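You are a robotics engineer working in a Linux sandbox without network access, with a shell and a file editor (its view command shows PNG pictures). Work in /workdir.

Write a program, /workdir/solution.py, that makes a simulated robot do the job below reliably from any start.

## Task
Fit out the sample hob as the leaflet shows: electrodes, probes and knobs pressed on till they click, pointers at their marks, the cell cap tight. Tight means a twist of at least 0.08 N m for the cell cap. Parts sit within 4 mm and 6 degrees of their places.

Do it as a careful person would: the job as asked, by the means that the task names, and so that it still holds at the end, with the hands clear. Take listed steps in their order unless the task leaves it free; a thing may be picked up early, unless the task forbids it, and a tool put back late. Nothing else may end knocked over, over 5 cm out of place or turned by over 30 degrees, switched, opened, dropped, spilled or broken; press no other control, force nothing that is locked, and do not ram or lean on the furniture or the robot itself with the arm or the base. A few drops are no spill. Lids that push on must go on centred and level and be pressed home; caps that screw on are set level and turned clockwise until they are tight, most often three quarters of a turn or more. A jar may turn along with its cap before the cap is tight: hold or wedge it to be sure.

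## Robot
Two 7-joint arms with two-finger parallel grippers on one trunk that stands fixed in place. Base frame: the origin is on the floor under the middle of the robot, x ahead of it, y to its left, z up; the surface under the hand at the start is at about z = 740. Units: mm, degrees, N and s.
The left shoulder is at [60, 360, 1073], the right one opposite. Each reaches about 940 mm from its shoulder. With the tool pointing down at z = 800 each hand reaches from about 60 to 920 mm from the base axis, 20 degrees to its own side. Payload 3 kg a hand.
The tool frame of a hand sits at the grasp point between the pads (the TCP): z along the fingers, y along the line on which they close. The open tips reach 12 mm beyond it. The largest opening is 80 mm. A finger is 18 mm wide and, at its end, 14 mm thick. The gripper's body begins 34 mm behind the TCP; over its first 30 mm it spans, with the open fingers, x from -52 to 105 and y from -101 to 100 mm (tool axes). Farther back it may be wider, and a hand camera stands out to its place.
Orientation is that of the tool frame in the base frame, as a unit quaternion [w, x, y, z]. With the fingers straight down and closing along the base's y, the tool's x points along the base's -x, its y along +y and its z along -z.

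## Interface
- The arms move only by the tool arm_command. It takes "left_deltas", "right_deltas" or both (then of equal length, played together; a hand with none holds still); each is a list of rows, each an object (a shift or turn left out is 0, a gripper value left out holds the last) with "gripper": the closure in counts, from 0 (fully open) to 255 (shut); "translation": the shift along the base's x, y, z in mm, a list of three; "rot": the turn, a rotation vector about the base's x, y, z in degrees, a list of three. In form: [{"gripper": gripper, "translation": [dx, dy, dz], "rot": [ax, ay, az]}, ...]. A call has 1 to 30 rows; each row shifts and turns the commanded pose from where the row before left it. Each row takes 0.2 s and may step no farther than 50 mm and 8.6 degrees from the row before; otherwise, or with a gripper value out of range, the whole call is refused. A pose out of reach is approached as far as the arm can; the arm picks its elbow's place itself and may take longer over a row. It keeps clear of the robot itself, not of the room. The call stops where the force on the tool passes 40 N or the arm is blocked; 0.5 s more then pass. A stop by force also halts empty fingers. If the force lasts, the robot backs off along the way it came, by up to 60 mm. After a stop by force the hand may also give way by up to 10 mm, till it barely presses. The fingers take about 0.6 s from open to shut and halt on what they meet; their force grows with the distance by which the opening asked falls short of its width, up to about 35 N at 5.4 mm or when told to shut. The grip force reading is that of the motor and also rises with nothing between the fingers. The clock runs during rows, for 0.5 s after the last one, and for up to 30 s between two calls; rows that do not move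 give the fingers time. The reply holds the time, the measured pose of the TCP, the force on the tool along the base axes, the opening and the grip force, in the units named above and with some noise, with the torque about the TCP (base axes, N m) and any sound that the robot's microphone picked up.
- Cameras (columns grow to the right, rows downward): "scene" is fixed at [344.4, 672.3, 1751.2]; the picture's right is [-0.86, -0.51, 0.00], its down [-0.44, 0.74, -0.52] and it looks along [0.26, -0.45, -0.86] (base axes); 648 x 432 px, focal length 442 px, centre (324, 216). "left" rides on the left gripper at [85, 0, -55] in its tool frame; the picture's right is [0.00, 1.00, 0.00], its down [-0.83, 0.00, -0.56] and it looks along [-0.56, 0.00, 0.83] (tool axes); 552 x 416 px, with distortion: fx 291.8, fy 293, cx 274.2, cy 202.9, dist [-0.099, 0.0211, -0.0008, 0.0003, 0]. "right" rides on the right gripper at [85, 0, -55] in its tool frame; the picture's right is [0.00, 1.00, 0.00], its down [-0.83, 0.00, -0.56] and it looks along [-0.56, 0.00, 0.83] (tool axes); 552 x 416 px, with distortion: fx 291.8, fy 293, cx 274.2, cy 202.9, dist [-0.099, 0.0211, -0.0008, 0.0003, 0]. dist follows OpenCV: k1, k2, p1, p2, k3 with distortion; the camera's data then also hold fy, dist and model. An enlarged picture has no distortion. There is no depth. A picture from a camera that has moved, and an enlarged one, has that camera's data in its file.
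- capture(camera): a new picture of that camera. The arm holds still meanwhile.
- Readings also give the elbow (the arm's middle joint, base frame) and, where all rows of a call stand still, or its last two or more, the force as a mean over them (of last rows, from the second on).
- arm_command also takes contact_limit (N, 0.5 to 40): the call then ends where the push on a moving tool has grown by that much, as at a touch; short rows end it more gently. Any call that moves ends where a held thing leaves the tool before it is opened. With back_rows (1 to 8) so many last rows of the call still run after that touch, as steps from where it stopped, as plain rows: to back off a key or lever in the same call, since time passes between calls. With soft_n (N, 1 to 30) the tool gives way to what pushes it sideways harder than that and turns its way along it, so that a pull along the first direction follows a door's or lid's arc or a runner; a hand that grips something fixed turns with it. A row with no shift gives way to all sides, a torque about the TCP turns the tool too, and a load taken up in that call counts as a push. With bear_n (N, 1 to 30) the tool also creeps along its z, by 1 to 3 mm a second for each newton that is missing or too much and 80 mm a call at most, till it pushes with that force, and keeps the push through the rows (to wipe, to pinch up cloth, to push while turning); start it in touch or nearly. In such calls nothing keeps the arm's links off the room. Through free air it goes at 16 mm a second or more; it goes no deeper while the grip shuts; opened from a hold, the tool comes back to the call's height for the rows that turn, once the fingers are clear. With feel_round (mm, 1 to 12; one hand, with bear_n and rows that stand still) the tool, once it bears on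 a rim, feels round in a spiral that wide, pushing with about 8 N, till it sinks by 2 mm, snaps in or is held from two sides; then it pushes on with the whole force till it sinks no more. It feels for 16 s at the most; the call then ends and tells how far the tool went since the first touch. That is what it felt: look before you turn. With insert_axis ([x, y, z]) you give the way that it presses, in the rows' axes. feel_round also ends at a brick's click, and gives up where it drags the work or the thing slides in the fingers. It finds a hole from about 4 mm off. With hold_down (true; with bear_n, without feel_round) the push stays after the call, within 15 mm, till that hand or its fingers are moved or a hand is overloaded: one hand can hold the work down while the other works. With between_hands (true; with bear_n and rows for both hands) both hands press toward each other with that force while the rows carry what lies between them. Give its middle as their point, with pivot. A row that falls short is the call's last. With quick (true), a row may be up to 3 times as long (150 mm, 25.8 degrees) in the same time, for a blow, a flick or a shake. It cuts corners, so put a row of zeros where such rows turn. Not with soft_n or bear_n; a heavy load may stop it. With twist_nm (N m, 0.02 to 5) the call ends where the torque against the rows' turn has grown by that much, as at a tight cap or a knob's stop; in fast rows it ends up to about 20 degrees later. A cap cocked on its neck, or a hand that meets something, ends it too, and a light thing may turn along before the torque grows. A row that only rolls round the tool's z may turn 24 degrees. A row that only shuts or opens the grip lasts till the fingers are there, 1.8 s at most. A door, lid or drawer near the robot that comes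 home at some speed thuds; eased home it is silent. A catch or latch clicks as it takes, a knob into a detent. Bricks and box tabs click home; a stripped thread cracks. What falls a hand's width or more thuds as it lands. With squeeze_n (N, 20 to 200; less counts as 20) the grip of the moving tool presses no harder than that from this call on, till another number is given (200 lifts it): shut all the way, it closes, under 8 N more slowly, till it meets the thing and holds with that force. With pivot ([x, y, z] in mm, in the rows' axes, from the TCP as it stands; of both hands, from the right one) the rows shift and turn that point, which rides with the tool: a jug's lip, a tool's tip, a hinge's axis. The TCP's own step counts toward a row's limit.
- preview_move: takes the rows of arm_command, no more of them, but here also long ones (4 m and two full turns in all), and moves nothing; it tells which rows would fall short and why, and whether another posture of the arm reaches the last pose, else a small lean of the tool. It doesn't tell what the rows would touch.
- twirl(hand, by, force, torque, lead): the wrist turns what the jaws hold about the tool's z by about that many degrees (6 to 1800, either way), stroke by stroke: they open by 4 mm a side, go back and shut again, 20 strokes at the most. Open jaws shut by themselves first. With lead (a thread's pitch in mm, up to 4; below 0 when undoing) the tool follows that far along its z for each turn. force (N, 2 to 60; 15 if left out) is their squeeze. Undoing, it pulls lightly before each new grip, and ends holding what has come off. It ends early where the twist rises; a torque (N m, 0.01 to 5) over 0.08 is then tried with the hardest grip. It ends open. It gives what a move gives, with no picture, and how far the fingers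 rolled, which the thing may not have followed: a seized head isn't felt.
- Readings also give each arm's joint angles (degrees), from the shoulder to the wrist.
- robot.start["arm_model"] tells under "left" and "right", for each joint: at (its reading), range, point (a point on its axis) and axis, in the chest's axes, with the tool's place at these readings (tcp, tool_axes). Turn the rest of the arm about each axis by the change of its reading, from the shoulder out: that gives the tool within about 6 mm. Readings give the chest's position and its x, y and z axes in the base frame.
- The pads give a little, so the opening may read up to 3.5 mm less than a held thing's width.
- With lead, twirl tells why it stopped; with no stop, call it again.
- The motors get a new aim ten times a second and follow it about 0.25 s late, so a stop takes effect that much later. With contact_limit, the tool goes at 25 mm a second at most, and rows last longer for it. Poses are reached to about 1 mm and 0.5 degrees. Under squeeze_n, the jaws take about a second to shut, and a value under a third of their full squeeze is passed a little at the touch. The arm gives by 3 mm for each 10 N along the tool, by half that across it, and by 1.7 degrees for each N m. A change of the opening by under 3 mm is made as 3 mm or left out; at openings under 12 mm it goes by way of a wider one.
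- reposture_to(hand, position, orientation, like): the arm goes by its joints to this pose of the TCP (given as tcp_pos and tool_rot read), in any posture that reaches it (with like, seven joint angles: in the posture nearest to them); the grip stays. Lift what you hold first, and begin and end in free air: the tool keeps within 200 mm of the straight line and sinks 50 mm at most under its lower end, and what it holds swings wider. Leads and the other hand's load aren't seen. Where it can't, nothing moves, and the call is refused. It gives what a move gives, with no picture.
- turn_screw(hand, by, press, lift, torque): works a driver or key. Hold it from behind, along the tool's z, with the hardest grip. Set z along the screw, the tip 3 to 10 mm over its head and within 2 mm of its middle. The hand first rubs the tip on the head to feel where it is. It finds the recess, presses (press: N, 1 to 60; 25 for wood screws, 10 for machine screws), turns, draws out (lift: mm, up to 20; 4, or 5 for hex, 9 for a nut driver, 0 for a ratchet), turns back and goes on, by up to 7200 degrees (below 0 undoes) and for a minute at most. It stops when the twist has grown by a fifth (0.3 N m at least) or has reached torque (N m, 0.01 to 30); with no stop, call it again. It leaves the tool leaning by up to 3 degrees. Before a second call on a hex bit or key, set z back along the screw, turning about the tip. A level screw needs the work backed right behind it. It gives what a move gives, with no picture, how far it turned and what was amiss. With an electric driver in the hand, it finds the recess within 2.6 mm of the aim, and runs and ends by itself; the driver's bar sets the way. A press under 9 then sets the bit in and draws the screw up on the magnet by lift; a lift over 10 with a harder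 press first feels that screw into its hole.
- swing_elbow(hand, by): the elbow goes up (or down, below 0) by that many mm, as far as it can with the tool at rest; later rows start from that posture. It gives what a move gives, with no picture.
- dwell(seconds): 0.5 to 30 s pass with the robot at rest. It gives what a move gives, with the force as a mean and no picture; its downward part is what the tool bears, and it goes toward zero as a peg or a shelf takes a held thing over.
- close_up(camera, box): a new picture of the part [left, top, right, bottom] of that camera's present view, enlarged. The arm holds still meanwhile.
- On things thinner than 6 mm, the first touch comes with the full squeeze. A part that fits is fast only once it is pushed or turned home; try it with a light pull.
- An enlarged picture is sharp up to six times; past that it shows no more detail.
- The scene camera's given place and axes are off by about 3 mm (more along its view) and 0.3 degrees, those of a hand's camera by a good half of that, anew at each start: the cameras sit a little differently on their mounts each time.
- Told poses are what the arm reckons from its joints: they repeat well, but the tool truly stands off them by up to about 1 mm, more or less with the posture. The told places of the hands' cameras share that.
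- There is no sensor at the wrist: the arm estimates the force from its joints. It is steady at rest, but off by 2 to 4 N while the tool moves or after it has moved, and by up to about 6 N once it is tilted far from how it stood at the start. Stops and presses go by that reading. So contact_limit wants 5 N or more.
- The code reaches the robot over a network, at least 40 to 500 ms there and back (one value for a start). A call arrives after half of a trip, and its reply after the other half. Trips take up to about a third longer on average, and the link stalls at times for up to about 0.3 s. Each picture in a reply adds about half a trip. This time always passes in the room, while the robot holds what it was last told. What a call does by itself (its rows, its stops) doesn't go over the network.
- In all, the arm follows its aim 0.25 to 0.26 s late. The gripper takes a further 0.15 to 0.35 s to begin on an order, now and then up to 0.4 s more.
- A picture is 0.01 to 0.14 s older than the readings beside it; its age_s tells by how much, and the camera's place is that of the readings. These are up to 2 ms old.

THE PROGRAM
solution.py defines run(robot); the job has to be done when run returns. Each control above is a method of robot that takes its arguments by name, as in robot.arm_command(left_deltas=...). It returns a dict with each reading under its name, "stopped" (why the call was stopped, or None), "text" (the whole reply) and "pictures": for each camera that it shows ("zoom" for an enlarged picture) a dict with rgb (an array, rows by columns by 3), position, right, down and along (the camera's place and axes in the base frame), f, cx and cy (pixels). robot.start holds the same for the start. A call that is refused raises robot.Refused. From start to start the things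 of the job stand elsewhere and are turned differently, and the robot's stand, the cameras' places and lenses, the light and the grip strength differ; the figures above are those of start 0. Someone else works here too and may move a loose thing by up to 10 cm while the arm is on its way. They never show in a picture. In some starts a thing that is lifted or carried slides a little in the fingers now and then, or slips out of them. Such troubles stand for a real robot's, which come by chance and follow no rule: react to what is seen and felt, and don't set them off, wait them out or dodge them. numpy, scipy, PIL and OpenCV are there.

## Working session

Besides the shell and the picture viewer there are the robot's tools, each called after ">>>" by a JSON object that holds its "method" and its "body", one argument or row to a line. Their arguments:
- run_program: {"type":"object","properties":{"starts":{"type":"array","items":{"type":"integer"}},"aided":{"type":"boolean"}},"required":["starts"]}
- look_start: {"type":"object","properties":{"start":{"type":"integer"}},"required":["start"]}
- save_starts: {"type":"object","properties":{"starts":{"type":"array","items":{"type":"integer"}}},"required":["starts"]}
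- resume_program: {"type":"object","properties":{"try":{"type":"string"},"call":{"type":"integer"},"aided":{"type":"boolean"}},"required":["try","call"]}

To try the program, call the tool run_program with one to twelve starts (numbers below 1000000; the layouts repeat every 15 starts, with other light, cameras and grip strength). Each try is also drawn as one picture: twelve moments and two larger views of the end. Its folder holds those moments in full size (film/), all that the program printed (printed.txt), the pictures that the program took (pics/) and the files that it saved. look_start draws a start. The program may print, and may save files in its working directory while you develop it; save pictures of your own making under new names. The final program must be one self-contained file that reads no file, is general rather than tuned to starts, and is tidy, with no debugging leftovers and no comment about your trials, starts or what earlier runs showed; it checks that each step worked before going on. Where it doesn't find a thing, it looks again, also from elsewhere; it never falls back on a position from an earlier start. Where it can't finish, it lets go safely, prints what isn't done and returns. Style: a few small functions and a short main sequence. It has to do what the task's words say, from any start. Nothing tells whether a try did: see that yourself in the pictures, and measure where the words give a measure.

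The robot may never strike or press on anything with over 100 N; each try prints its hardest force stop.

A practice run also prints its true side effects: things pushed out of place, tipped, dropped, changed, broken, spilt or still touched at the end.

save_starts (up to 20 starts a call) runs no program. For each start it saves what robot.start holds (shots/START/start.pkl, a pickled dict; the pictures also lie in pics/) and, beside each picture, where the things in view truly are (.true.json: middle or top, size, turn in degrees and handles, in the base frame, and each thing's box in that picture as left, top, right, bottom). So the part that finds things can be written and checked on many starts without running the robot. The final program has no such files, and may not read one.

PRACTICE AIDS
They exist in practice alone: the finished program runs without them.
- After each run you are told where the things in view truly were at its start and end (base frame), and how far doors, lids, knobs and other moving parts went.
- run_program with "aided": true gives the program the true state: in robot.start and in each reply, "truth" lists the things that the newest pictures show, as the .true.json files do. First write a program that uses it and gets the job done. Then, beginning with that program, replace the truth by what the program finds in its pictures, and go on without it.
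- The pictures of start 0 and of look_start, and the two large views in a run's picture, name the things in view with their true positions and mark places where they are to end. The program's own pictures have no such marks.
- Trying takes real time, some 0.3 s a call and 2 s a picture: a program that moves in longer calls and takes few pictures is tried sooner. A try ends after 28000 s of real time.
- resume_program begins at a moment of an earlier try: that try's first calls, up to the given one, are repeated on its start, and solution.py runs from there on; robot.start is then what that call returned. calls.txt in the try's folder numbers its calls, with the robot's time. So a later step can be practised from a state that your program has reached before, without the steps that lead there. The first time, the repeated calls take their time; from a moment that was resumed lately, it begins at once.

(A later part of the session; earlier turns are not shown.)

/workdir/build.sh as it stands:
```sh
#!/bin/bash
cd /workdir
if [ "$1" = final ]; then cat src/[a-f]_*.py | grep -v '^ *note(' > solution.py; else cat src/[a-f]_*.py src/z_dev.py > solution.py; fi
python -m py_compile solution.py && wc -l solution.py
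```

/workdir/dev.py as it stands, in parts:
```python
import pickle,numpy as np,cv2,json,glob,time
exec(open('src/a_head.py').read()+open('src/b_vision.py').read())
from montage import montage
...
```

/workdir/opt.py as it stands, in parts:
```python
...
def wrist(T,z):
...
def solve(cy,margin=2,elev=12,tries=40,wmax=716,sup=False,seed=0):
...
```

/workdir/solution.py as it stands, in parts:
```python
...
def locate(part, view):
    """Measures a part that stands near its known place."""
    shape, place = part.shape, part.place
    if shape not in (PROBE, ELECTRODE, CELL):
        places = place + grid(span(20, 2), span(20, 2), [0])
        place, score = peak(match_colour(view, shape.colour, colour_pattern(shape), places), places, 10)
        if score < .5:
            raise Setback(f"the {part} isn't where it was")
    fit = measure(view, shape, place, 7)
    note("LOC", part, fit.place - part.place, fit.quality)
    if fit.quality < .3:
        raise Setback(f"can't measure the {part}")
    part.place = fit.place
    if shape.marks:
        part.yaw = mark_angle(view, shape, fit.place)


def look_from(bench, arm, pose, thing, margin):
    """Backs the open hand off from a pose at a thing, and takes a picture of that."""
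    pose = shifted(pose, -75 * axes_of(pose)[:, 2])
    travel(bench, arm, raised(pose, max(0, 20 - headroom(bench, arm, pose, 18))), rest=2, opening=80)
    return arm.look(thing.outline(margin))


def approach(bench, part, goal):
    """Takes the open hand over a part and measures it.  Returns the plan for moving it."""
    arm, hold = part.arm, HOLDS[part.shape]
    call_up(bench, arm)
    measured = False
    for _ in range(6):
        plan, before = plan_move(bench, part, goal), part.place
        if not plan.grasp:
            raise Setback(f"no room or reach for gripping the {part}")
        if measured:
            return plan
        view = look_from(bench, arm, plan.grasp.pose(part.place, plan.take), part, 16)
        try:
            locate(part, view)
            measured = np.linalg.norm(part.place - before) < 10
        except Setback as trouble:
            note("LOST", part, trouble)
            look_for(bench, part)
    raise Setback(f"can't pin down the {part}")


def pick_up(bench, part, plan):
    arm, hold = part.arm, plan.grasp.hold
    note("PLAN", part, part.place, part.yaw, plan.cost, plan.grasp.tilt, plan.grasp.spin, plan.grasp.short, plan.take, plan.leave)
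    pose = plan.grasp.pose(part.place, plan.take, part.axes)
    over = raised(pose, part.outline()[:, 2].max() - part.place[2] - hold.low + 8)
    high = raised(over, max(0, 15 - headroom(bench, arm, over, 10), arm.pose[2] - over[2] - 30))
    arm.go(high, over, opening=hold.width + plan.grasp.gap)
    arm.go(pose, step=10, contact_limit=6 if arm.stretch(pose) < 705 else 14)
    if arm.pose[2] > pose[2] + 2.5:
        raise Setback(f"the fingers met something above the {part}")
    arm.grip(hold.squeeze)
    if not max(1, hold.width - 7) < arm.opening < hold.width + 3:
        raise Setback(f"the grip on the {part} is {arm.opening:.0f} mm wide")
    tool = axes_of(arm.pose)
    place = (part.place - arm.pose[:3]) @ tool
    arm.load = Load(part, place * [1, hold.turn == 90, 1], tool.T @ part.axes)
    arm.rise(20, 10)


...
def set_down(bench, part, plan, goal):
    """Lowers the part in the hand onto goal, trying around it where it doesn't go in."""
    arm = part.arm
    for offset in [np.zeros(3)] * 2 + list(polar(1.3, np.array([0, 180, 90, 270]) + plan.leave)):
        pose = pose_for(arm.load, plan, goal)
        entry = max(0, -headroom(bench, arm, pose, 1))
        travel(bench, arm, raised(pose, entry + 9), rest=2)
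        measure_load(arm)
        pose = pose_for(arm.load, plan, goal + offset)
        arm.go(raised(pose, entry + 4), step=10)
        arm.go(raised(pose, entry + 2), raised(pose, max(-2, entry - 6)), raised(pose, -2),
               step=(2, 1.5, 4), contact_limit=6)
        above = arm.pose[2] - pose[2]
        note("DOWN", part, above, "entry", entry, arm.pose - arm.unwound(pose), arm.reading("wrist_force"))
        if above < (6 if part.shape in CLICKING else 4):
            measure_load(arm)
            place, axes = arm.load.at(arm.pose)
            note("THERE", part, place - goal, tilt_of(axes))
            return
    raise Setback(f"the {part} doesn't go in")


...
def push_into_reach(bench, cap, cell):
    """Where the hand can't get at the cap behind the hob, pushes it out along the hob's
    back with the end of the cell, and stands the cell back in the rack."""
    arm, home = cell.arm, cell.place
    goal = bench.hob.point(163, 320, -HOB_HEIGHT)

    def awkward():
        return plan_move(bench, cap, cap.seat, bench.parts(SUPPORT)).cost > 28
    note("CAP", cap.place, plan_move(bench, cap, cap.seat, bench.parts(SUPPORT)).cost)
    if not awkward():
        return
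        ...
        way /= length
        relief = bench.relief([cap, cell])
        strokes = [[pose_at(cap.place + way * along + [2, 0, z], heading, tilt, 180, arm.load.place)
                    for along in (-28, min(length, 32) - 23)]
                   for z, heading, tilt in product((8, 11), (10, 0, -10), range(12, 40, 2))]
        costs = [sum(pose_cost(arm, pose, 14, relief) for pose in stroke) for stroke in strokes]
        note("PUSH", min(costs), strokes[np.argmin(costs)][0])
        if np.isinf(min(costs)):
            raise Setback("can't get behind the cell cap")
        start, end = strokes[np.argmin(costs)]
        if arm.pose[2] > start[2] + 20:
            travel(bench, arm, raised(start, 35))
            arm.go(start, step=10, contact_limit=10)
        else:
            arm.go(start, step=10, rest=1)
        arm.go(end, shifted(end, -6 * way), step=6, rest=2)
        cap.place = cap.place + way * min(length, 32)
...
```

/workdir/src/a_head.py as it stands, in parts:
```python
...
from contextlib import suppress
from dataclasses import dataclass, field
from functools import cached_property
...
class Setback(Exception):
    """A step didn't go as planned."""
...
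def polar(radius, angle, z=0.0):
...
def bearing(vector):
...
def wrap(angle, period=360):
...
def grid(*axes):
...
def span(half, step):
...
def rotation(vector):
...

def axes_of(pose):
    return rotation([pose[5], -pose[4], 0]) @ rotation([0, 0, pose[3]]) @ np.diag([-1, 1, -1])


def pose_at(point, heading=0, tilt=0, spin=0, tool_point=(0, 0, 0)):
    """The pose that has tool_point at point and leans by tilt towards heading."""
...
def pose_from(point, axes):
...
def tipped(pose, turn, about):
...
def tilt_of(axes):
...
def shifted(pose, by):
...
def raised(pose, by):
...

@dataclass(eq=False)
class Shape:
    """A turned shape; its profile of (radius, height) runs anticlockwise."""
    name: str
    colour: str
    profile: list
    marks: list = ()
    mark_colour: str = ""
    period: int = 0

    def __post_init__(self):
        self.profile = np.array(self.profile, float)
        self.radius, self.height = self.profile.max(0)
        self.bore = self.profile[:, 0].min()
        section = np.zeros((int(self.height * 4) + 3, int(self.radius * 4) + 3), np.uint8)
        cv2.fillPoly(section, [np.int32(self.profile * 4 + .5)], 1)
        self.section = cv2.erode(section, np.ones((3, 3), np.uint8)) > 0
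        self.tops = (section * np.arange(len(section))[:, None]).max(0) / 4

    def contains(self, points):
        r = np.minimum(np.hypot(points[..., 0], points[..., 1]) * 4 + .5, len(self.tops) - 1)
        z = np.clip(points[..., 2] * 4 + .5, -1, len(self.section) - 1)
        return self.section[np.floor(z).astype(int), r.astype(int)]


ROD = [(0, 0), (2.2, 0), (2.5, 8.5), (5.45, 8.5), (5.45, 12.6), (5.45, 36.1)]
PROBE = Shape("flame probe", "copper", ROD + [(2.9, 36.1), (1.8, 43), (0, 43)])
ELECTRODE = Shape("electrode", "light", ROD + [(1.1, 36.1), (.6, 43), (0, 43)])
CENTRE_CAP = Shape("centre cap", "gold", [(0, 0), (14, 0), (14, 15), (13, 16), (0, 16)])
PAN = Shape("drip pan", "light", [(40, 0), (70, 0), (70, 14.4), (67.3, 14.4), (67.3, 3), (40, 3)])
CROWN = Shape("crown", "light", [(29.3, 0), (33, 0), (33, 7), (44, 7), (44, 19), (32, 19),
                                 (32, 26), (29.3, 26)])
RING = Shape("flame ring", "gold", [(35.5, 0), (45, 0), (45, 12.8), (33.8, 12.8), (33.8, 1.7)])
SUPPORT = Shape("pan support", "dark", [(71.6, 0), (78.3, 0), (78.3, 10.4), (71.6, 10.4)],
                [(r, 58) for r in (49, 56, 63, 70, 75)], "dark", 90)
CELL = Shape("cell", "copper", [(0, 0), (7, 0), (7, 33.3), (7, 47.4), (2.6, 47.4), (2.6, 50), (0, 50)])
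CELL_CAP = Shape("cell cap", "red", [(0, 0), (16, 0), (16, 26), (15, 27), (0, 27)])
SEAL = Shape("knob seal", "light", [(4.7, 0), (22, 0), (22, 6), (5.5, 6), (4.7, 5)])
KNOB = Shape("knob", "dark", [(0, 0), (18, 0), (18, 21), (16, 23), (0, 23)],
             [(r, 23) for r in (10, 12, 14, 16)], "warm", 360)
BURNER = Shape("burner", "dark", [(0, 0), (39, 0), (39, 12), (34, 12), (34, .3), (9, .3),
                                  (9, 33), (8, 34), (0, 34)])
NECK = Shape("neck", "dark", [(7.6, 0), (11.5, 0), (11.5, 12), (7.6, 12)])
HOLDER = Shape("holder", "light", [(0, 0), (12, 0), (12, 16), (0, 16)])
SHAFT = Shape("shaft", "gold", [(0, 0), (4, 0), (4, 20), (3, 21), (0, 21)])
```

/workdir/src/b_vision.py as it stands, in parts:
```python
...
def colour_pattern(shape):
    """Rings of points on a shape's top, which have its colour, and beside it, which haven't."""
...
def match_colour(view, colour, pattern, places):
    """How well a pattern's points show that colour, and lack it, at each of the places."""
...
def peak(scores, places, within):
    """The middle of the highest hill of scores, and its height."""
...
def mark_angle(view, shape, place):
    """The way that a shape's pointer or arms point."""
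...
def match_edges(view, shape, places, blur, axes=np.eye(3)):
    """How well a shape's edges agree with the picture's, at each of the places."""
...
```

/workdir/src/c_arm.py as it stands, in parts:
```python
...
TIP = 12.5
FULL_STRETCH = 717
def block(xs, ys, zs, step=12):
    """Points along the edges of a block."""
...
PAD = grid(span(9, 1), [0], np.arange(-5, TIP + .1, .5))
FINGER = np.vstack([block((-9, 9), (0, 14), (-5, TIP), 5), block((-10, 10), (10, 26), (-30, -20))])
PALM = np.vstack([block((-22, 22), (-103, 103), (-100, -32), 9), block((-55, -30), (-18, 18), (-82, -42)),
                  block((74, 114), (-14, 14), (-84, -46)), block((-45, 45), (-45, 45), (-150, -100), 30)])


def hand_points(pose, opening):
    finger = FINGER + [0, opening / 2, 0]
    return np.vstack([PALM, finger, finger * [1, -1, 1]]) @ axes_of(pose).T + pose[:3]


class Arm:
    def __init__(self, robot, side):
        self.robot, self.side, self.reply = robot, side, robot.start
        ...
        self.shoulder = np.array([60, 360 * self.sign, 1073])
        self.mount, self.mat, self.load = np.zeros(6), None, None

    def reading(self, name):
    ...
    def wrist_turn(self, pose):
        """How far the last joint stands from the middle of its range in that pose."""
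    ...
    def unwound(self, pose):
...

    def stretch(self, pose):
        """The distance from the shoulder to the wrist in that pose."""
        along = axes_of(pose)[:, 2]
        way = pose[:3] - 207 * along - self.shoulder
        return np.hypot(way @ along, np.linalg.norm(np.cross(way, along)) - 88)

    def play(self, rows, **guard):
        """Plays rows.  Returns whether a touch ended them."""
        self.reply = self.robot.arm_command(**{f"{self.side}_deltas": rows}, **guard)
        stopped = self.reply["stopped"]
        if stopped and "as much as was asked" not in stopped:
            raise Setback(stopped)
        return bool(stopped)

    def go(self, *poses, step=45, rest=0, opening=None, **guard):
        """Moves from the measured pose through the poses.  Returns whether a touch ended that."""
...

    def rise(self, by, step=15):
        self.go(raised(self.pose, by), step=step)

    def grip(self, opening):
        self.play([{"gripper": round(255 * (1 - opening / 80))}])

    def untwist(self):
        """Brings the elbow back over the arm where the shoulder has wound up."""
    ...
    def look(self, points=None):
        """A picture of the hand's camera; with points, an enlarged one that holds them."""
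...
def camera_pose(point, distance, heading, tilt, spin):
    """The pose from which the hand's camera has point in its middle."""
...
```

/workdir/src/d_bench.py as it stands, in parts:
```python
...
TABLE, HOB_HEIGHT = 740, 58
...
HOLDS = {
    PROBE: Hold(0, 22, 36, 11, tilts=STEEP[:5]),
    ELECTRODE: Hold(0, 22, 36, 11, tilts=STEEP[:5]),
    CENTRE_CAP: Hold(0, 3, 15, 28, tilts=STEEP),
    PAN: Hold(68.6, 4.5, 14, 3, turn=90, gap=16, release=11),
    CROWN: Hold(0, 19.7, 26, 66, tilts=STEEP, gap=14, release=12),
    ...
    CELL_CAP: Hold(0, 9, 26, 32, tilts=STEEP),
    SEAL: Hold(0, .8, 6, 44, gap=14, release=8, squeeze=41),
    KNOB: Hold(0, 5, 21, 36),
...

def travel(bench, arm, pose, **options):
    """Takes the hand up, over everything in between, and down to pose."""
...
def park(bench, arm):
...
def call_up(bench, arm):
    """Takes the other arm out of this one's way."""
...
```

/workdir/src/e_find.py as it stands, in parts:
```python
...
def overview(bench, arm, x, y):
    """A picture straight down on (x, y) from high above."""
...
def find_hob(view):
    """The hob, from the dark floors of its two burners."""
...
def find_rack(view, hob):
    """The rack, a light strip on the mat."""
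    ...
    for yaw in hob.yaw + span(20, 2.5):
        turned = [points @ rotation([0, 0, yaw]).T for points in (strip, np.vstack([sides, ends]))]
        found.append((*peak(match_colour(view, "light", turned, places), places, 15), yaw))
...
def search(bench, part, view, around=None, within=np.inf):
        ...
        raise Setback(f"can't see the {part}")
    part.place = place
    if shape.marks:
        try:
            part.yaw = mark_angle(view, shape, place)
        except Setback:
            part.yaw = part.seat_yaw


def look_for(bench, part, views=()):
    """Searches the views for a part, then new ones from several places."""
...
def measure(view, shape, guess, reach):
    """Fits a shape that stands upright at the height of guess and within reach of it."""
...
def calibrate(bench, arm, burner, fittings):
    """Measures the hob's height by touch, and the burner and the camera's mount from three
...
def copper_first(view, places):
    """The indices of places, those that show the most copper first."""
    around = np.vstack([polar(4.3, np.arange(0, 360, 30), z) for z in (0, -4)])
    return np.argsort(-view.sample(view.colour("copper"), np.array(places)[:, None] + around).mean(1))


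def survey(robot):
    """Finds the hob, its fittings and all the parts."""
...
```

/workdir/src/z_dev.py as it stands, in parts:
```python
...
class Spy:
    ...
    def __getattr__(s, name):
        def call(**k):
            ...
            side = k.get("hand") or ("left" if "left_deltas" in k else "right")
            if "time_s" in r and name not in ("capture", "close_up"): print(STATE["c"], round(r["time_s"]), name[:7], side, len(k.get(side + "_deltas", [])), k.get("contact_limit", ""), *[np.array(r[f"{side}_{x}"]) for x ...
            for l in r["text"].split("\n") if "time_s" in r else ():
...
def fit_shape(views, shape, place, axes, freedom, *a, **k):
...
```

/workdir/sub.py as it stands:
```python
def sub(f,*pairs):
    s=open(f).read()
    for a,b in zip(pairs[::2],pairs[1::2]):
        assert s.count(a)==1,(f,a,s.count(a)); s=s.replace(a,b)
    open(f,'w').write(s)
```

```bash
cd /workdir && cp -r src src_016 && cat > t5.py <<'E'
from sub import sub
sub('src/a_head.py',
'''def axes_of(pose):
    return rotation([pose[5], -pose[4], 0]) @ rotation([0, 0, pose[3]]) @ np.diag([-1, 1, -1])
''','''def spun(yaw):
    return rotation([0, 0, yaw])


def axes_of(pose):
    return rotation([pose[5], -pose[4], 0]) @ spun(pose[3]) @ np.diag([-1, 1, -1])
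''',
'''SHAFT = Shape("shaft", "gold", [(0, 0), (4, 0), (4, 20), (3, 21), (0, 21)])
''','''SHAFT = Shape("shaft", "gold", [(0, 0), (4, 0), (4, 20), (3, 21), (0, 21)])

SLENDER = (PROBE, ELECTRODE, CELL)
CLICKING = (PROBE, ELECTRODE, KNOB)
LEAFLET = [(PROBE, ELECTRODE), (CENTRE_CAP, PAN), (CROWN,), (RING,), (SUPPORT,), (CELL,),
           (CELL_CAP,), (SEAL,), (KNOB,)]
''')
sub('src/c_arm.py',
'''        self.mount, self.mat, self.load = np.zeros(6), None, None
''','''        self.mount, self.mat, self.load, self.clicked = np.zeros(6), None, None, False
''',
'''    def stretch(self, pose):
        """The distance from the shoulder to the wrist in that pose."""
        along = axes_of(pose)[:, 2]
        way = pose[:3] - 207 * along - self.shoulder
        return np.hypot(way @ along, np.linalg.norm(np.cross(way, along)) - 88)
''','''    def wrist(self, pose):
        """The middle of the wrist in that pose, and the axis that it bends about."""
        along = axes_of(pose)[:, 2]
        across = np.cross(along, pose[:3] - self.shoulder)
        across /= np.linalg.norm(across)
        return pose[:3] - 207 * along - 88 * np.cross(across, along), across

    def stretch(self, pose):
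        return np.linalg.norm(self.wrist(pose)[0] - self.shoulder)

    def points(self, pose, opening):
        """Points on the outside of the fingers, the hand and the wrist."""
        finger = FINGER + [0, opening / 2, 0]
        hand = np.vstack([PALM, finger, finger * [1, -1, 1]]) @ axes_of(pose).T + pose[:3]
        middle, across = self.wrist(pose)
        return np.vstack([hand, middle + WRIST @ [np.cross(across, [0, 0, 1]), across, [0, 0, 1]]])

    def holds(self, width):
        return max(1, width - 9) < self.opening < width + 3 and self.reading("gripper_force") > 4
''',
'''def hand_points(pose, opening):
    finger = FINGER + [0, opening / 2, 0]
    return np.vstack([PALM, finger, finger * [1, -1, 1]]) @ axes_of(pose).T + pose[:3]


''','',
'''block((-45, 45), (-45, 45), (-150, -100), 30)])

''','''block((-45, 45), (-45, 45), (-150, -100), 30)])
WRIST = np.array([(x, y, -np.sqrt(60 ** 2 - x * x)) for x, y in grid(span(50, 25), span(130, 13))])

''',
'''        stopped = self.reply["stopped"]
''','''        self.clicked |= "snap" in self.reply["text"]
        stopped = self.reply["stopped"]
''',
'''    def rise(self, by, step=15):
        self.go(raised(self.pose, by), step=step)
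''','''    def rise(self, by, step=15):
        self.play([{"translation": [0, 0, step]}] * round(by / step))

    def lower(self, *poses, step):
        """Moves through the poses, but only as far as a touch."""
        return self.go(*poses, step=step, contact_limit=6 if self.stretch(poses[-1]) < 708 else 10)
''')
s=open('src/d_bench.py').read()
s=s[:s.index('@dataclass(eq=False)\nclass Thing')].replace('squeeze=41','squeeze=38')+'''@dataclass(eq=False)
class Thing:
    shape: Shape
    place: np.ndarray
    axes: np.ndarray = field(default_factory=lambda: np.eye(3))

    def bands(self):
        """Its upward faces as rows of x, y, inner radius, outer radius and height."""
        shape, (x, y, z) = self.shape, self.place
        faces = zip(shape.profile, np.roll(shape.profile, -1, 0))
        rows = [(x, y, b[0], a[0], z + max(a[1], b[1])) for a, b in faces if b[0] < a[0]]
        for (radius, height), turn in product(shape.marks, range(0, 360, shape.period or 360)):
            rows.append((*(self.place + self.axes @ polar(radius, turn))[:2], 0, 4, z + height))
        return rows

    def outline(self, margin=0):
        """Rings of points round its foot and its top."""
        top = max([self.shape.height] + [z for _, z in self.shape.marks])
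        rings = [polar(self.shape.radius + margin, np.arange(0, 360, 15), z) for z in (0, top)]
        return self.place + np.vstack(rings) @ self.axes.T


@dataclass(eq=False)
class Part(Thing):
    """A loose thing.  Its seat lies at offset from a fixture; slot is its place in the rack."""
    _: KW_ONLY
    arm: Arm
    fixture: Thing
    offset: np.ndarray = None
    seat_yaw: float = 0
    slot: np.ndarray = None
    fallen: bool = False
    seated: bool = False

    @property
    def seat(self):
        return Thing(self.shape, self.fixture.place + self.offset, spun(self.seat_yaw))

    def __str__(self):
        return f"{self.arm.side} hand's {self.shape.name}"


@dataclass
class Block:
    """A level block; middle lies on its top."""
    middle: np.ndarray
    yaw: float
    half: tuple

    def point(self, x, y, z=0):
        return self.middle + spun(self.yaw) @ [x, y, z]

    def covers(self, points, margin):
        local = (points - self.middle) @ spun(self.yaw)
        return (abs(local[:, :2]) < np.add(self.half, margin)).all(1)


@dataclass
class Bench:
    """What is known of the work place."""
    arms: list
    hob: Block = None
    rack: Block = None
    things: list = field(default_factory=list)

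    @property
    def table(self):
        return self.hob.middle[2] - HOB_HEIGHT

    def parts(self, *shapes):
        return [thing for thing in self.things if thing.shape in shapes]

    def relief(self, *without):
        """A function that gives the height of what stands within a margin of some points."""
        x, y, inner, outer, top = np.array(
            [band for thing in self.things if thing not in without for band in thing.bands()]).T

        def heights(points, margin):
            away = np.hypot(points[:, :1] - x, points[:, 1:2] - y)
            tops = np.where((away > inner - margin) & (away < outer + margin), top, self.table).max(1)
            for solid in (self.hob, self.rack):
                tops = np.maximum(tops, solid.middle[2] * solid.covers(points, margin))
            return tops
        return heights

    def spare_place(self, part):
        """Where a part can be stood aside: in its slot, or on the nearest free patch of table."""
        if part.slot is not None:
            return Thing(part.shape, part.slot)
        places = grid(np.arange(570, 790, 10), 100 + part.arm.sign * np.arange(200, 500, 10), [self.table])
        relief = self.relief(part)
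        crowding = sum(relief(places, part.shape.radius + room) > self.table for room in (5, 20, 35, 55))
        distance = np.linalg.norm(places - part.place, axis=1)
        return Thing(part.shape, places[np.argmin(1000 * crowding + distance)])


# ------------------------------------------------------------------ planning

def pose_cost(arm, pose, opening, relief):
    """How awkward a pose is: infinite out of reach or where the hand would touch something."""
    stretch = arm.stretch(pose)
    if stretch > FULL_STRETCH or abs(arm.wrist_turn(pose)) > 148:
        return np.inf
    cost, points = 1.5 * max(0, stretch - 695), arm.points(pose, opening)
    points = points[points[:, 2] < TABLE + 125]
    for margin, price in ((10, 3), (5, 8), (3, 15), (2, 15), (1, np.inf)):
        points = points[points[:, 2] < relief(points, margin) + .3]
        if not len(points):
            break
        cost += price
    return cost


@dataclass
class Plan:
    cost: float = np.inf
    pose: np.ndarray = None
    opening: float = 0


class Load:
    """A part in the hand, with its place and axes in the tool's frame."""

    def __init__(self, part, pose):
        self.part = part
        self.set(part, pose)

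    def set(self, thing, pose):
        tool = axes_of(pose)
        self.place, self.axes = (thing.place - pose[:3]) @ tool, tool.T @ thing.axes

    def at(self, pose):
        tool = axes_of(pose)
        return Thing(self.part.shape, pose[:3] + tool @ self.place, tool @ self.axes)

    def pose_for(self, place, axes):
        tool = axes @ self.axes.T
        return self.part.arm.unwound(pose_from(place - tool @ self.place, tool))


def plan_release(load, goal, relief, coming_from):
    """The handiest of the poses in which the load stands at goal."""
    arm, hold = load.part.arm, HOLDS[goal.shape]
    opening, best = hold.width + hold.release, Plan()
    if goal.shape.period:
        turns = [spun(yaw) @ goal.axes for yaw in range(0, 360, goal.shape.period)]
    else:
        turns = [spun(bearing(load.at(coming_from).axes[:, 0]) + yaw) for yaw in range(0, 360, 15)]
    for axes in turns:
        pose = load.pose_for(goal.place, axes)
        cost = pose_cost(arm, raised(pose, 3), opening, relief) + abs(pose[3] - coming_from[3]) / 60
        if cost < best.cost:
            best = Plan(cost, pose, opening)
    return best


def grasps(part, tilt, spin, short):
    """The poses all round a part in which the pads grip it, that far short of their middle."""
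    hold = HOLDS[part.shape]
    pad = PAD @ axes_of(pose_at((0, 0, 0), 0, tilt, spin)).T
    height = hold.low - pad[:, 2].min()
    lead = pad[pad[:, 2] + height < hold.high, 0].mean() + short
    for direction in range(0, 360, 90 if part.shape is SUPPORT else 15):
        heading = direction + hold.turn
        point = part.place + polar(hold.radius, direction, height) - polar(lead, heading)
        yield part.arm.unwound(tipped(pose_at(point, heading, tilt, spin), part.axes, part.place))


def plan_grip(bench, part, goal, without=()):
    """The handiest grasp for taking a part to goal."""
    arm, hold, best = part.arm, HOLDS[part.shape], Plan()
    relief = bench.relief(part, *without)
    for short, gap, tilt, spin in product((0, 3, 6), (hold.gap, 5), hold.tilts, (180, 0)):
        price = 6 * short + 20 * (gap < hold.gap) + (tilt / 3 if spin else tilt)
        if price > best.cost or short and hold.radius:
            continue
        opening = hold.width + gap
        plans = [Plan(price + pose_cost(arm, pose, opening, relief) + abs(pose[3] - arm.pose[3]) / 60,
                      pose, opening) for pose in grasps(part, tilt, spin, short)]
        for plan in sorted(plans, key=lambda plan: plan.cost)[:None if part.shape.period else 1]:
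            if plan.cost < best.cost:
                plan.cost += plan_release(Load(part, plan.pose), goal, relief, plan.pose).cost
                best = min(best, plan, key=lambda plan: plan.cost)
    return best


def headroom(bench, arm, pose, margin):
    """How far the hand and its load stand above what lies within margin of them."""
    points, without = np.vstack([arm.points(pose, opening) for opening in (20, 80)]), []
    if arm.load:
        held, without = arm.load.at(pose), [arm.load.part]
        discs = [held.outline(-share * held.shape.radius) for share in (0, .3, .7, 1)]
        points = np.vstack([points, *discs])
    return (points[:, 2] - bench.relief(*without)(points, margin)).min()


'''+s[s.index('def travel'):]
open('src/d_bench.py','w').write(s)
sub('src/a_head.py','from dataclasses import dataclass, field','from dataclasses import KW_ONLY, dataclass, field')
sub('src/e_find.py',
'points @ rotation([0, 0, yaw]).T','points @ spun(yaw).T',
'''    part.place = place
    if shape.marks:
        try:
            part.yaw = mark_angle(view, shape, place)
        except Setback:
            part.yaw = part.seat_yaw
''','''    part.place, part.axes = place, part.seat.axes
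    if shape.marks:
        with suppress(Setback):
            part.axes = spun(mark_angle(view, shape, place))
''')
s=open('src/e_find.py').read()
s=s[:s.index('def survey')]+'''def list_burner_parts(hob, arm, burner, shaft):
    """The parts of one side that start on the table, with their seats."""
    def part(shape, fixture, height, yaw=0):
        return Part(shape, None, arm=arm, fixture=fixture, offset=[0, 0, height], seat_yaw=hob.yaw + yaw)

    pan, crown = part(PAN, burner, 0), part(CROWN, burner, 5)
    return [pan, crown, part(CENTRE_CAP, burner, 22), part(RING, crown, 19), part(SUPPORT, pan, 0, 45),
            part(SEAL, shaft, 0), part(KNOB, shaft, 7)]


def survey(robot):
    """Finds the hob, its fittings and all the parts."""
    left, right = arms = [Arm(robot, side) for side in ("left", "right")]
    bench = Bench(arms)
    wide = {right: overview(bench, right, 660, -290), left: overview(bench, left, 660, 490)}
    middle = overview(bench, left, 660, 100)
    bench.hob = hob = find_hob(middle)
    bench.rack = rack = find_rack(middle, hob)
    neck = Thing(NECK, hob.point(-90, 0))
    cell = Part(CELL, rack.point(0, 0), arm=left, fixture=neck, offset=[0, 0, -26], slot=rack.point(0, 0))
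    loose = [Part(CELL_CAP, None, arm=left, fixture=neck, offset=[0, 0, 7])]
    bench.things += [neck, cell] + [Thing(HOLDER, rack.point(0, y)) for y in (-95, -50, 0, 50, 95)]
    fittings = {}
    for arm in arms:
        burner = Thing(BURNER, hob.point(35, 122 * arm.sign))
        shaft = Thing(SHAFT, hob.point(-90, 75 * arm.sign))
        fittings[arm] = burner, [shaft, neck] if arm is left else [shaft]
        slots = np.array([rack.point(0, y * arm.sign, 2) for y in (50, 95)])
        slots = slots[copper_first(middle, slots + [0, 0, 34])]
        bench.things += [burner, shaft] + [Part(shape, slot, arm=arm, fixture=burner, slot=slot)
                                           for shape, slot in zip((PROBE, ELECTRODE), slots)]
        loose += list_burner_parts(hob, arm, burner, shaft)
    for part in loose:
        look_for(bench, part, [wide[part.arm], middle])
        bench.things.append(part)
    for arm in reversed(arms):
        view = calibrate(bench, arm, *fittings[arm])
        offsets = polar(np.array([-21.5, 21.5]), hob.yaw, 2)
        offsets = offsets[copper_first(view, fittings[arm][0].place + offsets + [0, 0, 9])]
        for rod, offset in zip([rod for rod in bench.parts(PROBE, ELECTRODE) if rod.arm is arm], offsets):
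            rod.offset = offset
    return bench
'''
s=s.replace('''    part.place, part.axes = place, part.seat.axes
''','''    part.place, part.axes = place, spun(part.seat_yaw)
''').replace('np.array(places)[:, None] + around','places[:, None] + around')
open('src/e_find.py','w').write(s)
E
python t5.py && cat > src/f_job.py <<'E'


# ------------------------------------------------------------------ handling a part

def locate(part, view):
    """Measures a part that stands upright near its known place."""
    shape, place = part.shape, part.place
    if shape not in SLENDER:
        places = place + grid(span(20, 2), span(20, 2), [0])
        place, score = peak(match_colour(view, shape.colour, colour_pattern(shape), places), places, 10)
        if score < .5:
            raise Setback(f"the {part} isn't where it was")
    fit = measure(view, shape, place, 7)
    note("LOC", part, fit.place - part.place, fit.quality)
    if fit.quality < .3:
        raise Setback(f"can't measure the {part}")
    part.place = fit.place
    if shape in SLENDER:
        part.slot = fit.place
    if shape.marks:
        part.axes = spun(mark_angle(view, shape, fit.place))


def look_from(bench, arm, pose, thing, margin):
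    """Backs the open hand off from a pose at a thing, and takes a picture of that."""
    pose = shifted(pose, -75 * axes_of(pose)[:, 2])
    travel(bench, arm, raised(pose, max(0, 20 - headroom(bench, arm, pose, 18))), rest=2, opening=80)
    return arm.look(thing.outline(margin))


def approach(bench, part, goal):
    """Takes the open hand over a part and measures it.  Returns the plan for gripping it."""
    call_up(bench, part.arm)
    measured = False
    for _ in range(6):
        plan, before = plan_grip(bench, part, goal), part.place
        if plan.pose is None:
            raise Setback(f"no room or reach for gripping the {part}")
        if measured:
            return plan
        try:
            locate(part, look_from(bench, part.arm, plan.pose, part, 16))
            measured = np.linalg.norm(part.place - before) < 10
        except Setback as trouble:
            note("LOST", part, trouble)
            look_for(bench, part)
    raise Setback(f"can't pin down the {part}")


def pick_up(bench, part, plan):
    arm, hold, pose = part.arm, HOLDS[part.shape], plan.pose
    note("PLAN", part, part.place, plan.cost, pose, plan.opening)
    over = raised(pose, max(0, part.outline()[:, 2].max() + 8 - arm.points(pose, plan.opening)[:, 2].min()))
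    high = raised(over, max(0, 15 - headroom(bench, arm, over, 10), arm.pose[2] - over[2] - 30))
    arm.go(high, over, opening=plan.opening)
    arm.lower(pose, step=10)
    if arm.pose[2] > pose[2] + 2.5:
        raise Setback(f"the fingers met something above the {part}")
    arm.grip(hold.squeeze)
    if not arm.holds(hold.width):
        raise Setback(f"the fingers didn't close on the {part}")
    arm.load, arm.clicked = Load(part, arm.pose), False
    if not hold.radius:
        arm.load.place[1] = 0
    arm.rise(20, 10)
    if measure_load(arm) < .25:
        note("UNSURE", part)


def measure_load(arm):
    """Measures how the part has slid and swung between the pads.  Returns how sure that is."""
    pose, held = arm.pose, arm.load.at(arm.pose)
    shape, tool = held.shape, axes_of(pose)
    view = arm.look(held.outline(12))
    squash = tool @ np.diag([1, min(1, arm.opening / 43) if shape is SEAL else 1, 1]) @ tool.T
    if shape in SLENDER:
        swings, slides, freedom = [0], np.outer(span(10, .5), held.axes[:, 2]), (0, 0, 0, 0, 0.01)
    else:
        swings, slides = span(24, 2 if shape.radius > 40 else 4), grid(span(8, 1), [0], span(8, 1)) @ tool.T
        freedom = 1.5, 1.5, 1.5, 2, .02 if shape is SEAL else .01
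    pads, guesses = pose[:3] + 8 * tool[:, 2], []
    for swing in swings:
        turn = rotation(swing * tool[:, 1])
        places, axes = pads + turn @ (held.place - pads) + slides, squash @ turn @ held.axes
        scores = match_edges(view, shape, places, .7, axes)
        scores *= 1 - np.hypot(np.linalg.norm(slides, axis=1) / 50, swing / 150)
        guesses.append((scores.max(), places[scores.argmax()], axes))
    fit = fit_shape([view], shape, *max(guesses, key=lambda guess: guess[0])[1:], freedom, 2)
    fit.axes = Rotation.from_matrix(np.linalg.solve(squash, fit.axes)).as_matrix()
    note("HELD", arm.load.part, (fit.place - held.place) @ tool, Rotation.from_matrix(fit.axes @ held.axes.T).as_rotvec(True) @ tool, fit.quality, "open", arm.opening, arm.reading("gripper_force"))
    if fit.quality > .45:
        arm.load.set(fit, pose)
    return fit.quality


def set_down(bench, arm, goal):
    """Lowers the part in the hand onto goal, trying around it where it doesn't go in."""
    load, relief = arm.load, bench.relief(arm.load.part)
    for offset in [np.zeros(3)] * 2 + list(polar(1.3, np.array([0, 180, 90, 270]))):
        plan = plan_release(load, goal, relief, arm.pose)
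        if plan.pose is None:
            break
        entry, axes = max(10, -headroom(bench, arm, plan.pose, 1)), load.at(plan.pose).axes
        travel(bench, arm, raised(plan.pose, entry + 14), rest=2)
        measure_load(arm)
        pose = load.pose_for(goal.place + axes_of(plan.pose) @ offset * [1, 1, 0], axes)
        if np.isinf(pose_cost(arm, raised(pose, 3), plan.opening, relief)):
            note("AWKWARD", load.part, pose, arm.stretch(pose))
            continue
        arm.go(raised(pose, entry + 6), step=10)
        arm.lower(raised(pose, entry + 2), raised(pose, entry - 6), raised(pose, -2), step=(2, 1.5, 3))
        above = arm.pose[2] - pose[2]
        note("DOWN", load.part, above, "entry", entry, arm.pose - pose, arm.reading("wrist_force"))
        if above < (6.5 if goal.shape in CLICKING else 4):
            return
    raise Setback(f"the {load.part} doesn't go in")


def press_home(arm):
    for force in (27, 34):
        if not arm.clicked:
            arm.go(raised(arm.pose, -16), step=1, contact_limit=force)
            note("PRESS", arm.pose, arm.reading("wrist_force"), arm.clicked)
    if not arm.clicked:
        raise Setback(f"the {arm.load.part} doesn't click")


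def let_go(arm, goal):
    part, hold = arm.load.part, HOLDS[goal.shape]
    arm.grip(hold.width + hold.release)
    arm.load, part.place, part.axes = None, goal.place, goal.axes
    arm.rise(30)


def check_seat(bench, part, pose):
    """Looks whether a part sits level in its seat, and turned the right way."""
    seat = part.seat
    view = look_from(bench, part.arm, pose, seat, 10)
    level = measure(view, part.shape, seat.place, 3)
    fit = fit_shape([view], part.shape, level.place, np.eye(3), (2, 2, 2, 2, .01))
    off = fit.place - seat.place
    turn = wrap(mark_angle(view, part.shape, level.place) - part.seat_yaw, part.shape.period) if part.shape.marks else 0
    note("SEAT", part, level.place - seat.place, level.quality, off, tilt_of(fit.axes), fit.quality, turn)
    if level.quality > .5 and part.shape not in SLENDER:
        part.place = level.place


def stand_aside(bench, arm):
    goal = bench.spare_place(arm.load.part)
    goal.axes = spun(bearing(arm.load.at(arm.pose).axes[:, 0]))
    set_down(bench, arm, goal)
    let_go(arm, goal)


def make_room(bench, part):
    """Where a part is hemmed in, stands the neighbour aside that is most in the way."""
    cost = plan_grip(bench, part, part.seat).cost
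    if cost < 60:
        return
    near = [other for other in bench.parts(*HOLDS) if other is not part and other.slot is None and
            not other.seated and np.linalg.norm(other.place - part.place) < 70 + other.shape.radius]
    costs = [plan_grip(bench, part, part.seat, [other]).cost for other in near]
    note("ROOM", part, cost, [str(other) for other in near], costs)
    if near and min(costs) < cost - 25:
        other = near[np.argmin(costs)]
        pick_up(bench, other, approach(bench, other, bench.spare_place(other)))
        stand_aside(bench, other.arm)


def fit_part(bench, part):
    arm = part.arm
    make_room(bench, part)
    pick_up(bench, part, approach(bench, part, part.seat))
    set_down(bench, arm, part.seat)
    if part.shape in CLICKING:
        press_home(arm)
    pose = arm.pose
    let_go(arm, part.seat)
    check_seat(bench, part, pose)
    if part.shape is CELL_CAP:
        screw_on(bench, part)
    part.seated = True


def push_into_reach(bench, cap, cell):
    """Where the hand can't get at the cap behind the hob, pushes it out along the hob's
    back with the end of the cell, and stands the cell back in the rack."""
    arm, goal = cell.arm, bench.hob.point(163, 335, -HOB_HEIGHT)

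    def awkward():
        return np.linalg.norm(cap.place[1] - goal[1]) > 15 and cap.place[0] > 890 and cap.place[1] < goal[1]
    note("CAP", cap.place)
    if not awkward():
        return
    pick_up(bench, cell, approach(bench, cell, cell))
    travel(bench, arm, pose_at(cap.place + [0, -20, 75], 0, 28, 180, arm.load.place), rest=2)
    for _ in range(9):
        locate(cap, arm.look(cap.outline(20)))
        way = (goal - cap.place) * [1, 1, 0]
        length = np.linalg.norm(way)
        if not awkward():
            break
        way /= length
        relief = bench.relief(cap, cell)
        strokes = [[pose_at(cap.place + way * along + [2, 0, z], heading, tilt, 180, arm.load.place)
                    for along in (-28, min(length, 32) - 23)]
                   for z, heading, tilt in product((8, 11), (10, 0, -10), range(12, 40, 2))]
        costs = [sum(pose_cost(arm, pose, 14, relief) for pose in stroke) for stroke in strokes]
        note("PUSH", cap.place, min(costs), strokes[np.argmin(costs)][0])
        if np.isinf(min(costs)):
            raise Setback("can't get behind the cell cap")
        start, end = strokes[np.argmin(costs)]
        if arm.pose[2] > start[2] + 20:
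            travel(bench, arm, raised(start, 35))
            arm.go(start, step=10, contact_limit=10)
        else:
            arm.go(start, step=10, rest=1)
        arm.go(end, shifted(end, -6 * way), step=6, rest=2)
        cap.place = cap.place + way * min(length, 32)
    arm.rise(60)
    stand_aside(bench, arm)


def screw_on(bench, cap):
    arm = cap.arm
    pose = pose_at(cap.place + [0, 0, 14 + TIP])
    travel(bench, arm, raised(pose, 25), opening=48)
    arm.lower(pose, step=10)
    arm.grip(0)
    for _ in range(3):
        arm.reply = arm.robot.twirl(hand=arm.side, by=1080, force=20, torque=.15, lead=2)
        note("TWIRL", arm.pose, arm.reply["stopped"])
        if arm.reply["stopped"]:
            break
    pose = arm.pose
    arm.rise(30)
    cap.offset = [0, 0, 2.5]
    check_seat(bench, cap, pose)


def free_hand(bench, arm):
    """After a setback, stands the part in the hand aside, or notes where it fell."""
    with suppress(Setback):
        arm.play([{}] * 3)
    if arm.load:
        part = arm.load.part
        with suppress(Setback):
            if arm.holds(HOLDS[part.shape].width):
                arm.rise(15)
                return stand_aside(bench, arm)
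        with suppress(Setback):
            if arm.holds(HOLDS[part.shape].width):
                arm.lower(raised(arm.pose, bench.table - arm.load.at(arm.pose).place[2]), step=5)
        place = arm.load.at(arm.pose).place
        part.place, part.axes = np.r_[place[:2], bench.relief(part)(place[None], 0)], np.eye(3)
        arm.load, part.fallen = None, True
        note("FELL", part, place)
    arm.grip(min(80, arm.opening + 12))
    arm.rise(45)
    for part in bench.parts(*HOLDS):
        if part.fallen:
            part.fallen = False
            for spin in (180, 90):
                with suppress(Setback):
                    travel(bench, arm, camera_pose(part.place, 280, bearing(part.place - arm.shoulder), 25, -arm.sign * spin), rest=2, opening=80)
                    arm.look()


def persist(bench, job, *parts):
    """Does a job, starting over after each setback."""
    for _ in range(4):
        try:
            return job(bench, *parts)
        except Setback as trouble:
            print(f"Starting over: {trouble}.")
            note("SETBACK", *parts, trouble)
            free_hand(bench, parts[0].arm)
    note("GAVE UP", *parts)


def run(robot):
    bench = survey(robot)
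    persist(bench, push_into_reach, *bench.parts(CELL_CAP), *bench.parts(CELL))
    arm = bench.arms[0]
    for shapes in LEAFLET:
        for part in sorted(bench.parts(*shapes), key=lambda part: part.arm is not arm):
            arm = part.arm
            persist(bench, fit_part, part)
    for arm in bench.arms:
        park(bench, arm)
E
cat > mock.py <<'E'
import pickle,json,sys,time,glob
src=''.join(open(f).read() for f in sorted(glob.glob('src/[a-f]_*.py')))
exec(src)
np.set_printoptions(precision=0,suppress=True,linewidth=200)
VERB=len(sys.argv)>1
def note(*a):
    if a[0] in('PLAN',): OUT.append(f"{a[1].shape.name.split()[-1]}{a[1].arm.side[0]} c{a[3]:.0f} t{np.hypot(*a[4][4:]):.0f} y{wrap(a[4][3]):.0f}")
    elif a[0] in ('SETBACK','CAP','ROOM','AWKWARD'): OUT.append(' '.join(str(round(x) if isinstance(x,float) and np.isfinite(x) else x) for x in a))
class Mock:
    def __init__(s,start):
        s.Refused=KeyError;s.start=start;s.st={k:v for k,v in start.items() if k!='pictures'};s.t=0;s.calls=0;s.width=0
        s.st['left_gripper_force']=s.st['right_gripper_force']=30
    def arm_command(s,**k):
        side='left' if 'left_deltas' in k else 'right';s.calls+=1;s.t+=.7
        for r in k[side+'_deltas']:
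            t=np.array(r.get('translation',[0,0,0]));w=np.array(r.get('rot',[0,0,0]))
            assert np.linalg.norm(t)<=50 and np.linalg.norm(w)<=8.6,(t,w)
            s.t+=max(.2,np.linalg.norm(t)/25 if 'contact_limit' in k else 0)+(1 if len(r)==1 else 0)
            s.st[side+'_tcp_pos']=np.array(s.st[side+'_tcp_pos'])+t
            R=Rotation.from_rotvec(w,degrees=True)*Rotation.from_quat(np.roll(s.st[side+'_tool_rot'],-1));s.st[side+'_tool_rot']=np.roll(R.as_quat(),1)
            if 'gripper' in r: s.st[side+'_opening']=max(s.width,80*(1-r['gripper']/255))
        return dict(s.st,stopped=None,text='snap')
    def twirl(s,**k): return dict(s.st,stopped='the twist at the wrist rose to the torque asked for',text='')
CAPS=[(944,345),(937,292),(950,295),(939,315),(939,380),(934,404),(940,393),(933,398),(944,413),(948,301),(937,300),(941,396),(938,284),(946,403),(955,429)]
NAMES={'centre cap':CENTRE_CAP,'drip pan':PAN,'burner crown':CROWN,'flame ring':RING,'pan support':SUPPORT,'knob seal':SEAL,'pointer knob':KNOB}
def survey(robot):
    left,right=arms=[Arm(robot,s) for s in('left','right')]
    b=Bench(arms,Block(np.array([775,100,798.]),0,(125,215)),Block(np.array([588,100,744.]),0,(20,125)))
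    hob=b.hob;neck=Thing(NECK,hob.point(-90,0));c=np.array([588,100,744.])
    b.things+=[neck,Part(CELL,c,arm=left,fixture=neck,offset=[0,0,-26],slot=c),Part(CELL_CAP,np.r_[CAPS[S],740.],arm=left,fixture=neck,offset=[0,0,7])]
    b.things+=[Thing(HOLDER,b.rack.point(0,y)) for y in (-95,-50,0,50,95)]
    T=json.load(open(f'shots/{S}/pics/000_scene.true.json'))['things']+[dict(name='pointer knob',centre=[600,-135,0],yaw=-80)]
    for arm in arms:
        burner=Thing(BURNER,hob.point(35,122*arm.sign));shaft=Thing(SHAFT,hob.point(-90,75*arm.sign));b.things+=[burner,shaft]
        for sh,y,x in ((PROBE,50,-21.5),(ELECTRODE,95,21.5)):
            p=np.array([588,100+y*arm.sign,746.]);b.things.append(Part(sh,p,arm=arm,fixture=burner,offset=[x,0,2],slot=p))
        for part in list_burner_parts(hob,arm,burner,shaft):
            t=[t for t in T if NAMES.get(t['name']) is part.shape and (t['centre'][1]-100)*arm.sign>0][0]
            part.place=np.r_[t['centre'][:2],740.];part.axes=spun(t['yaw']+90+part.seat_yaw);b.things.append(part)
        park(b,arm)
    return b
Arm.look=lambda s,p=None:None
def locate(*a): pass
def measure_load(*a): return 1
def check_seat(*a): pass
_pu=pick_up
def pick_up(bench,part,plan):
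    R.width=HOLDS[part.shape].width;_pu(bench,part,plan);R.width=0
def one(s):
    global S,OUT,R
    S=s;OUT=[];R=Mock(pickle.load(open(f'shots/{S}/start.pkl','rb')));t=time.time()
    run(R)
    print(S,f'robot {R.t:.0f}s calls {R.calls} cpu {time.time()-t:.0f}s',' | '.join(o for o in OUT if VERB or o.startswith(('SET','ROOM','AWK')) or o[0].islower() and int(o.split()[1][1:])>22),flush=True)
from multiprocessing import Pool
with Pool(4) as p: p.map(one,list(map(int,sys.argv[1:])) if VERB else range(15),1)
E
nproc; OMP_NUM_THREADS=1 python mock.py 2>&1 | cut -c1-420
```

```text
2
2 robot 564s calls 236 cpu 29s ringr c23 t0 y178 | capl c46 t40 y180
0 robot 556s calls 234 cpu 29s ringr c26 t0 y-177 | capl c33 t45 y-180
1 robot 565s calls 238 cpu 31s ringr c35 t0 y174 | capl c33 t45 y-180
3 robot 565s calls 236 cpu 34s capl c26 t20 y-40 | crownl c28 t45 y-165 | ringr c37 t0 y176 | capl c33 t45 y-180
5 robot 550s calls 230 cpu 25s ringr c36 t0 y160 | capl c33 t45 y-180
4 robot 556s calls 232 cpu 26s ringr c31 t0 y176 | capl c33 t45 y-180
6 robot 553s calls 231 cpu 25s ringr c26 t0 y178 | capl c35 t45 y180
7 robot 553s calls 231 cpu 24s ringr c27 t0 y166 | capl c33 t40 y-180
8 robot 549s calls 230 cpu 25s capl c33 t45 y-180
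9 robot 564s calls 237 cpu 27s ringr c25 t0 y176 | capl c36 t45 y-180
10 robot 564s calls 237 cpu 29s ringr c23 t0 y158 | capl c35 t45 y180
11 robot 553s calls 230 cpu 26s capl c36 t45 y-180
12 robot 570s calls 238 cpu 22s ringr c26 t0 y168 | capl c33 t45 y-180
14 robot 513s calls 215 cpu 20s ringr c27 t0 y170 | ROOM left hand's cell cap 95 [] [] | capl c95 t45 y-180
13 robot 549s calls 230 cpu 26s capl c46 t40 y-151 | capl c33 t45 y-180
```

```bash
cd /workdir && cat > t4.py <<'E'
import json
for s in range(15):
    T=json.load(open(f'shots/{s}/pics/000_scene.true.json'))['things']
    print(s,[(t['name'].split()[-1],[round(x) for x in t['centre'][:2]]) for t in T if t['centre'][1]>250 and t['centre'][0]>760 and t['centre'][2]<790],end='; ')
E
python t4.py; python - <<'E'
import sys; sys.path.insert(0,'/workdir')
from sub import sub
sub('/workdir/src/f_job.py','''    arm, goal = cell.arm, bench.hob.point(163, 335, -HOB_HEIGHT)

    def awkward():
        return np.linalg.norm(cap.place[1] - goal[1]) > 15 and cap.place[0] > 890 and cap.place[1] < goal[1]
''','''    arm, goal = cell.arm, bench.hob.point(163, 360, -HOB_HEIGHT)

    def awkward():
        x, y, _ = (cap.place - goal) @ spun(bench.hob.yaw)
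        return x > -50 and y < -12
''')
E
OMP_NUM_THREADS=1 python mock.py 14 2 13 2>&1 | cut -c1-700
```

```text
0 [('crown', [826, 608]), ('support', [821, 422])]; 1 [('crown', [844, 590]), ('support', [830, 435])]; 2 [('crown', [865, 623]), ('support', [830, 422])]; 3 [('crown', [902, 621]), ('support', [821, 427])]; 4 [('crown', [862, 616]), ('support', [818, 436])]; 5 [('crown', [827, 621]), ('support', [830, 435])]; 6 [('crown', [833, 626]), ('support', [827, 432])]; 7 [('crown', [850, 614]), ('support', [817, 440])]; 8 [('crown', [846, 604]), ('support', [827, 435])]; 9 [('crown', [861, 562]), ('support', [831, 424])]; 10 [('crown', [854, 636]), ('support', [835, 416])]; 11 [('crown', [822, 599]), ('support', [825, 428])]; 12 [('crown', [868, 605]), ('support', [819, 429])]; 13 [('crown', [871, 607]), ('support', [817, 428])]; 14 [('crown', [867, 606]), ('support', [830, 435])]; 14 robot 549s calls 230 cpu 21s CAP [955. 429. 740.] | celll c0 t0 y0 | probel c3 t0 y-180 | electrodel c5 t0 y-180 | prober c9 t10 y-0 | electroder c10 t20 y-180 | panr c4 t0 y-171 | capr c8 t15 y-150 | panl c3 t0 y-150 | capl c6 t0 y174 | crownl c8 t25 y-173 | crownr c5 t15 y168 | ringr c27 t0 y170 | ringl c11 t0 y-145 | supportl c0 t0 y-135 | supportr c0 t0 y47 | celll c0 t0 y-135 | capl c38 t45 y-180 | seall c0 t0 y3 | sealr c0 t0 y45 | knobr c0 t0 y40 | knobl c0 t0 y-1
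2 robot 568s calls 238 cpu 21s CAP [950. 295. 740.] | celll c0 t0 y-0 | probel c3 t0 y-165 | electrodel c5 t0 y-180 | prober c9 t10 y-0 | electroder c10 t20 y-180 | panr c4 t0 y-171 | capr c8 t15 y156 | panl c3 t0 y-146 | capl c16 t10 y-32 | crownl c9 t25 y-165 | crownr c5 t15 y167 | ringr c23 t0 y178 | ringl c11 t0 y-166 | supportl c0 t0 y-133 | supportr c0 t0 y39 | celll c0 t0 y-140 | capl c36 t45 y180 | seall c0 t0 y-7 | sealr c0 t0 y52 | knobr c0 t0 y55 | knobl c0 t0 y-0
13 robot 553s calls 232 cpu 25s CAP [946. 403. 740.] | celll c0 t0 y-0 | probel c3 t0 y-165 | electrodel c5 t0 y-180 | prober c9 t10 y-0 | electroder c10 t20 y-180 | panr c4 t0 y-165 | capr c8 t15 y169 | panl c3 t0 y-150 | capl c46 t40 y-151 | crownl c10 t30 y-168 | crownr c5 t15 y166 | ringr c19 t0 y-174 | ringl c11 t0 y-146 | supportl c0 t0 y-140 | supportr c0 t0 y48 | celll c0 t0 y-140 | capl c36 t45 y-180 | seall c0 t0 y4 | sealr c0 t0 y41 | knobr c0 t0 y40 | knobl c0 t0 y0
```

```bash
cd /workdir && python - <<'E'
from sub import sub
sub('src/f_job.py','if cost < 60:','if cost < 40:','min(costs) < cost - 25','min(costs) < cost - 20')
E
OMP_NUM_THREADS=1 python mock.py 13 2>&1 | cut -c1-700; ./build.sh
```

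```text
13 robot 578s calls 242 cpu 17s CAP [946. 403. 740.] | celll c0 t0 y-0 | probel c3 t0 y-165 | electrodel c5 t0 y-180 | prober c9 t10 y-0 | electroder c10 t20 y-180 | panr c4 t0 y-165 | capr c8 t15 y169 | panl c3 t0 y-150 | ROOM left hand's centre cap 46 ["left hand's knob"] [np.float64(18.1)] | knobl c29 t0 y-45 | capl c17 t10 y164 | crownl c10 t30 y-168 | crownr c5 t15 y166 | ringr c19 t0 y-174 | ringl c11 t0 y-146 | supportl c0 t0 y-140 | supportr c0 t0 y48 | celll c0 t0 y-140 | capl c36 t45 y-180 | seall c0 t0 y4 | sealr c0 t0 y41 | knobr c0 t0 y40 | knobl c0 t0 y0
1248 solution.py
```

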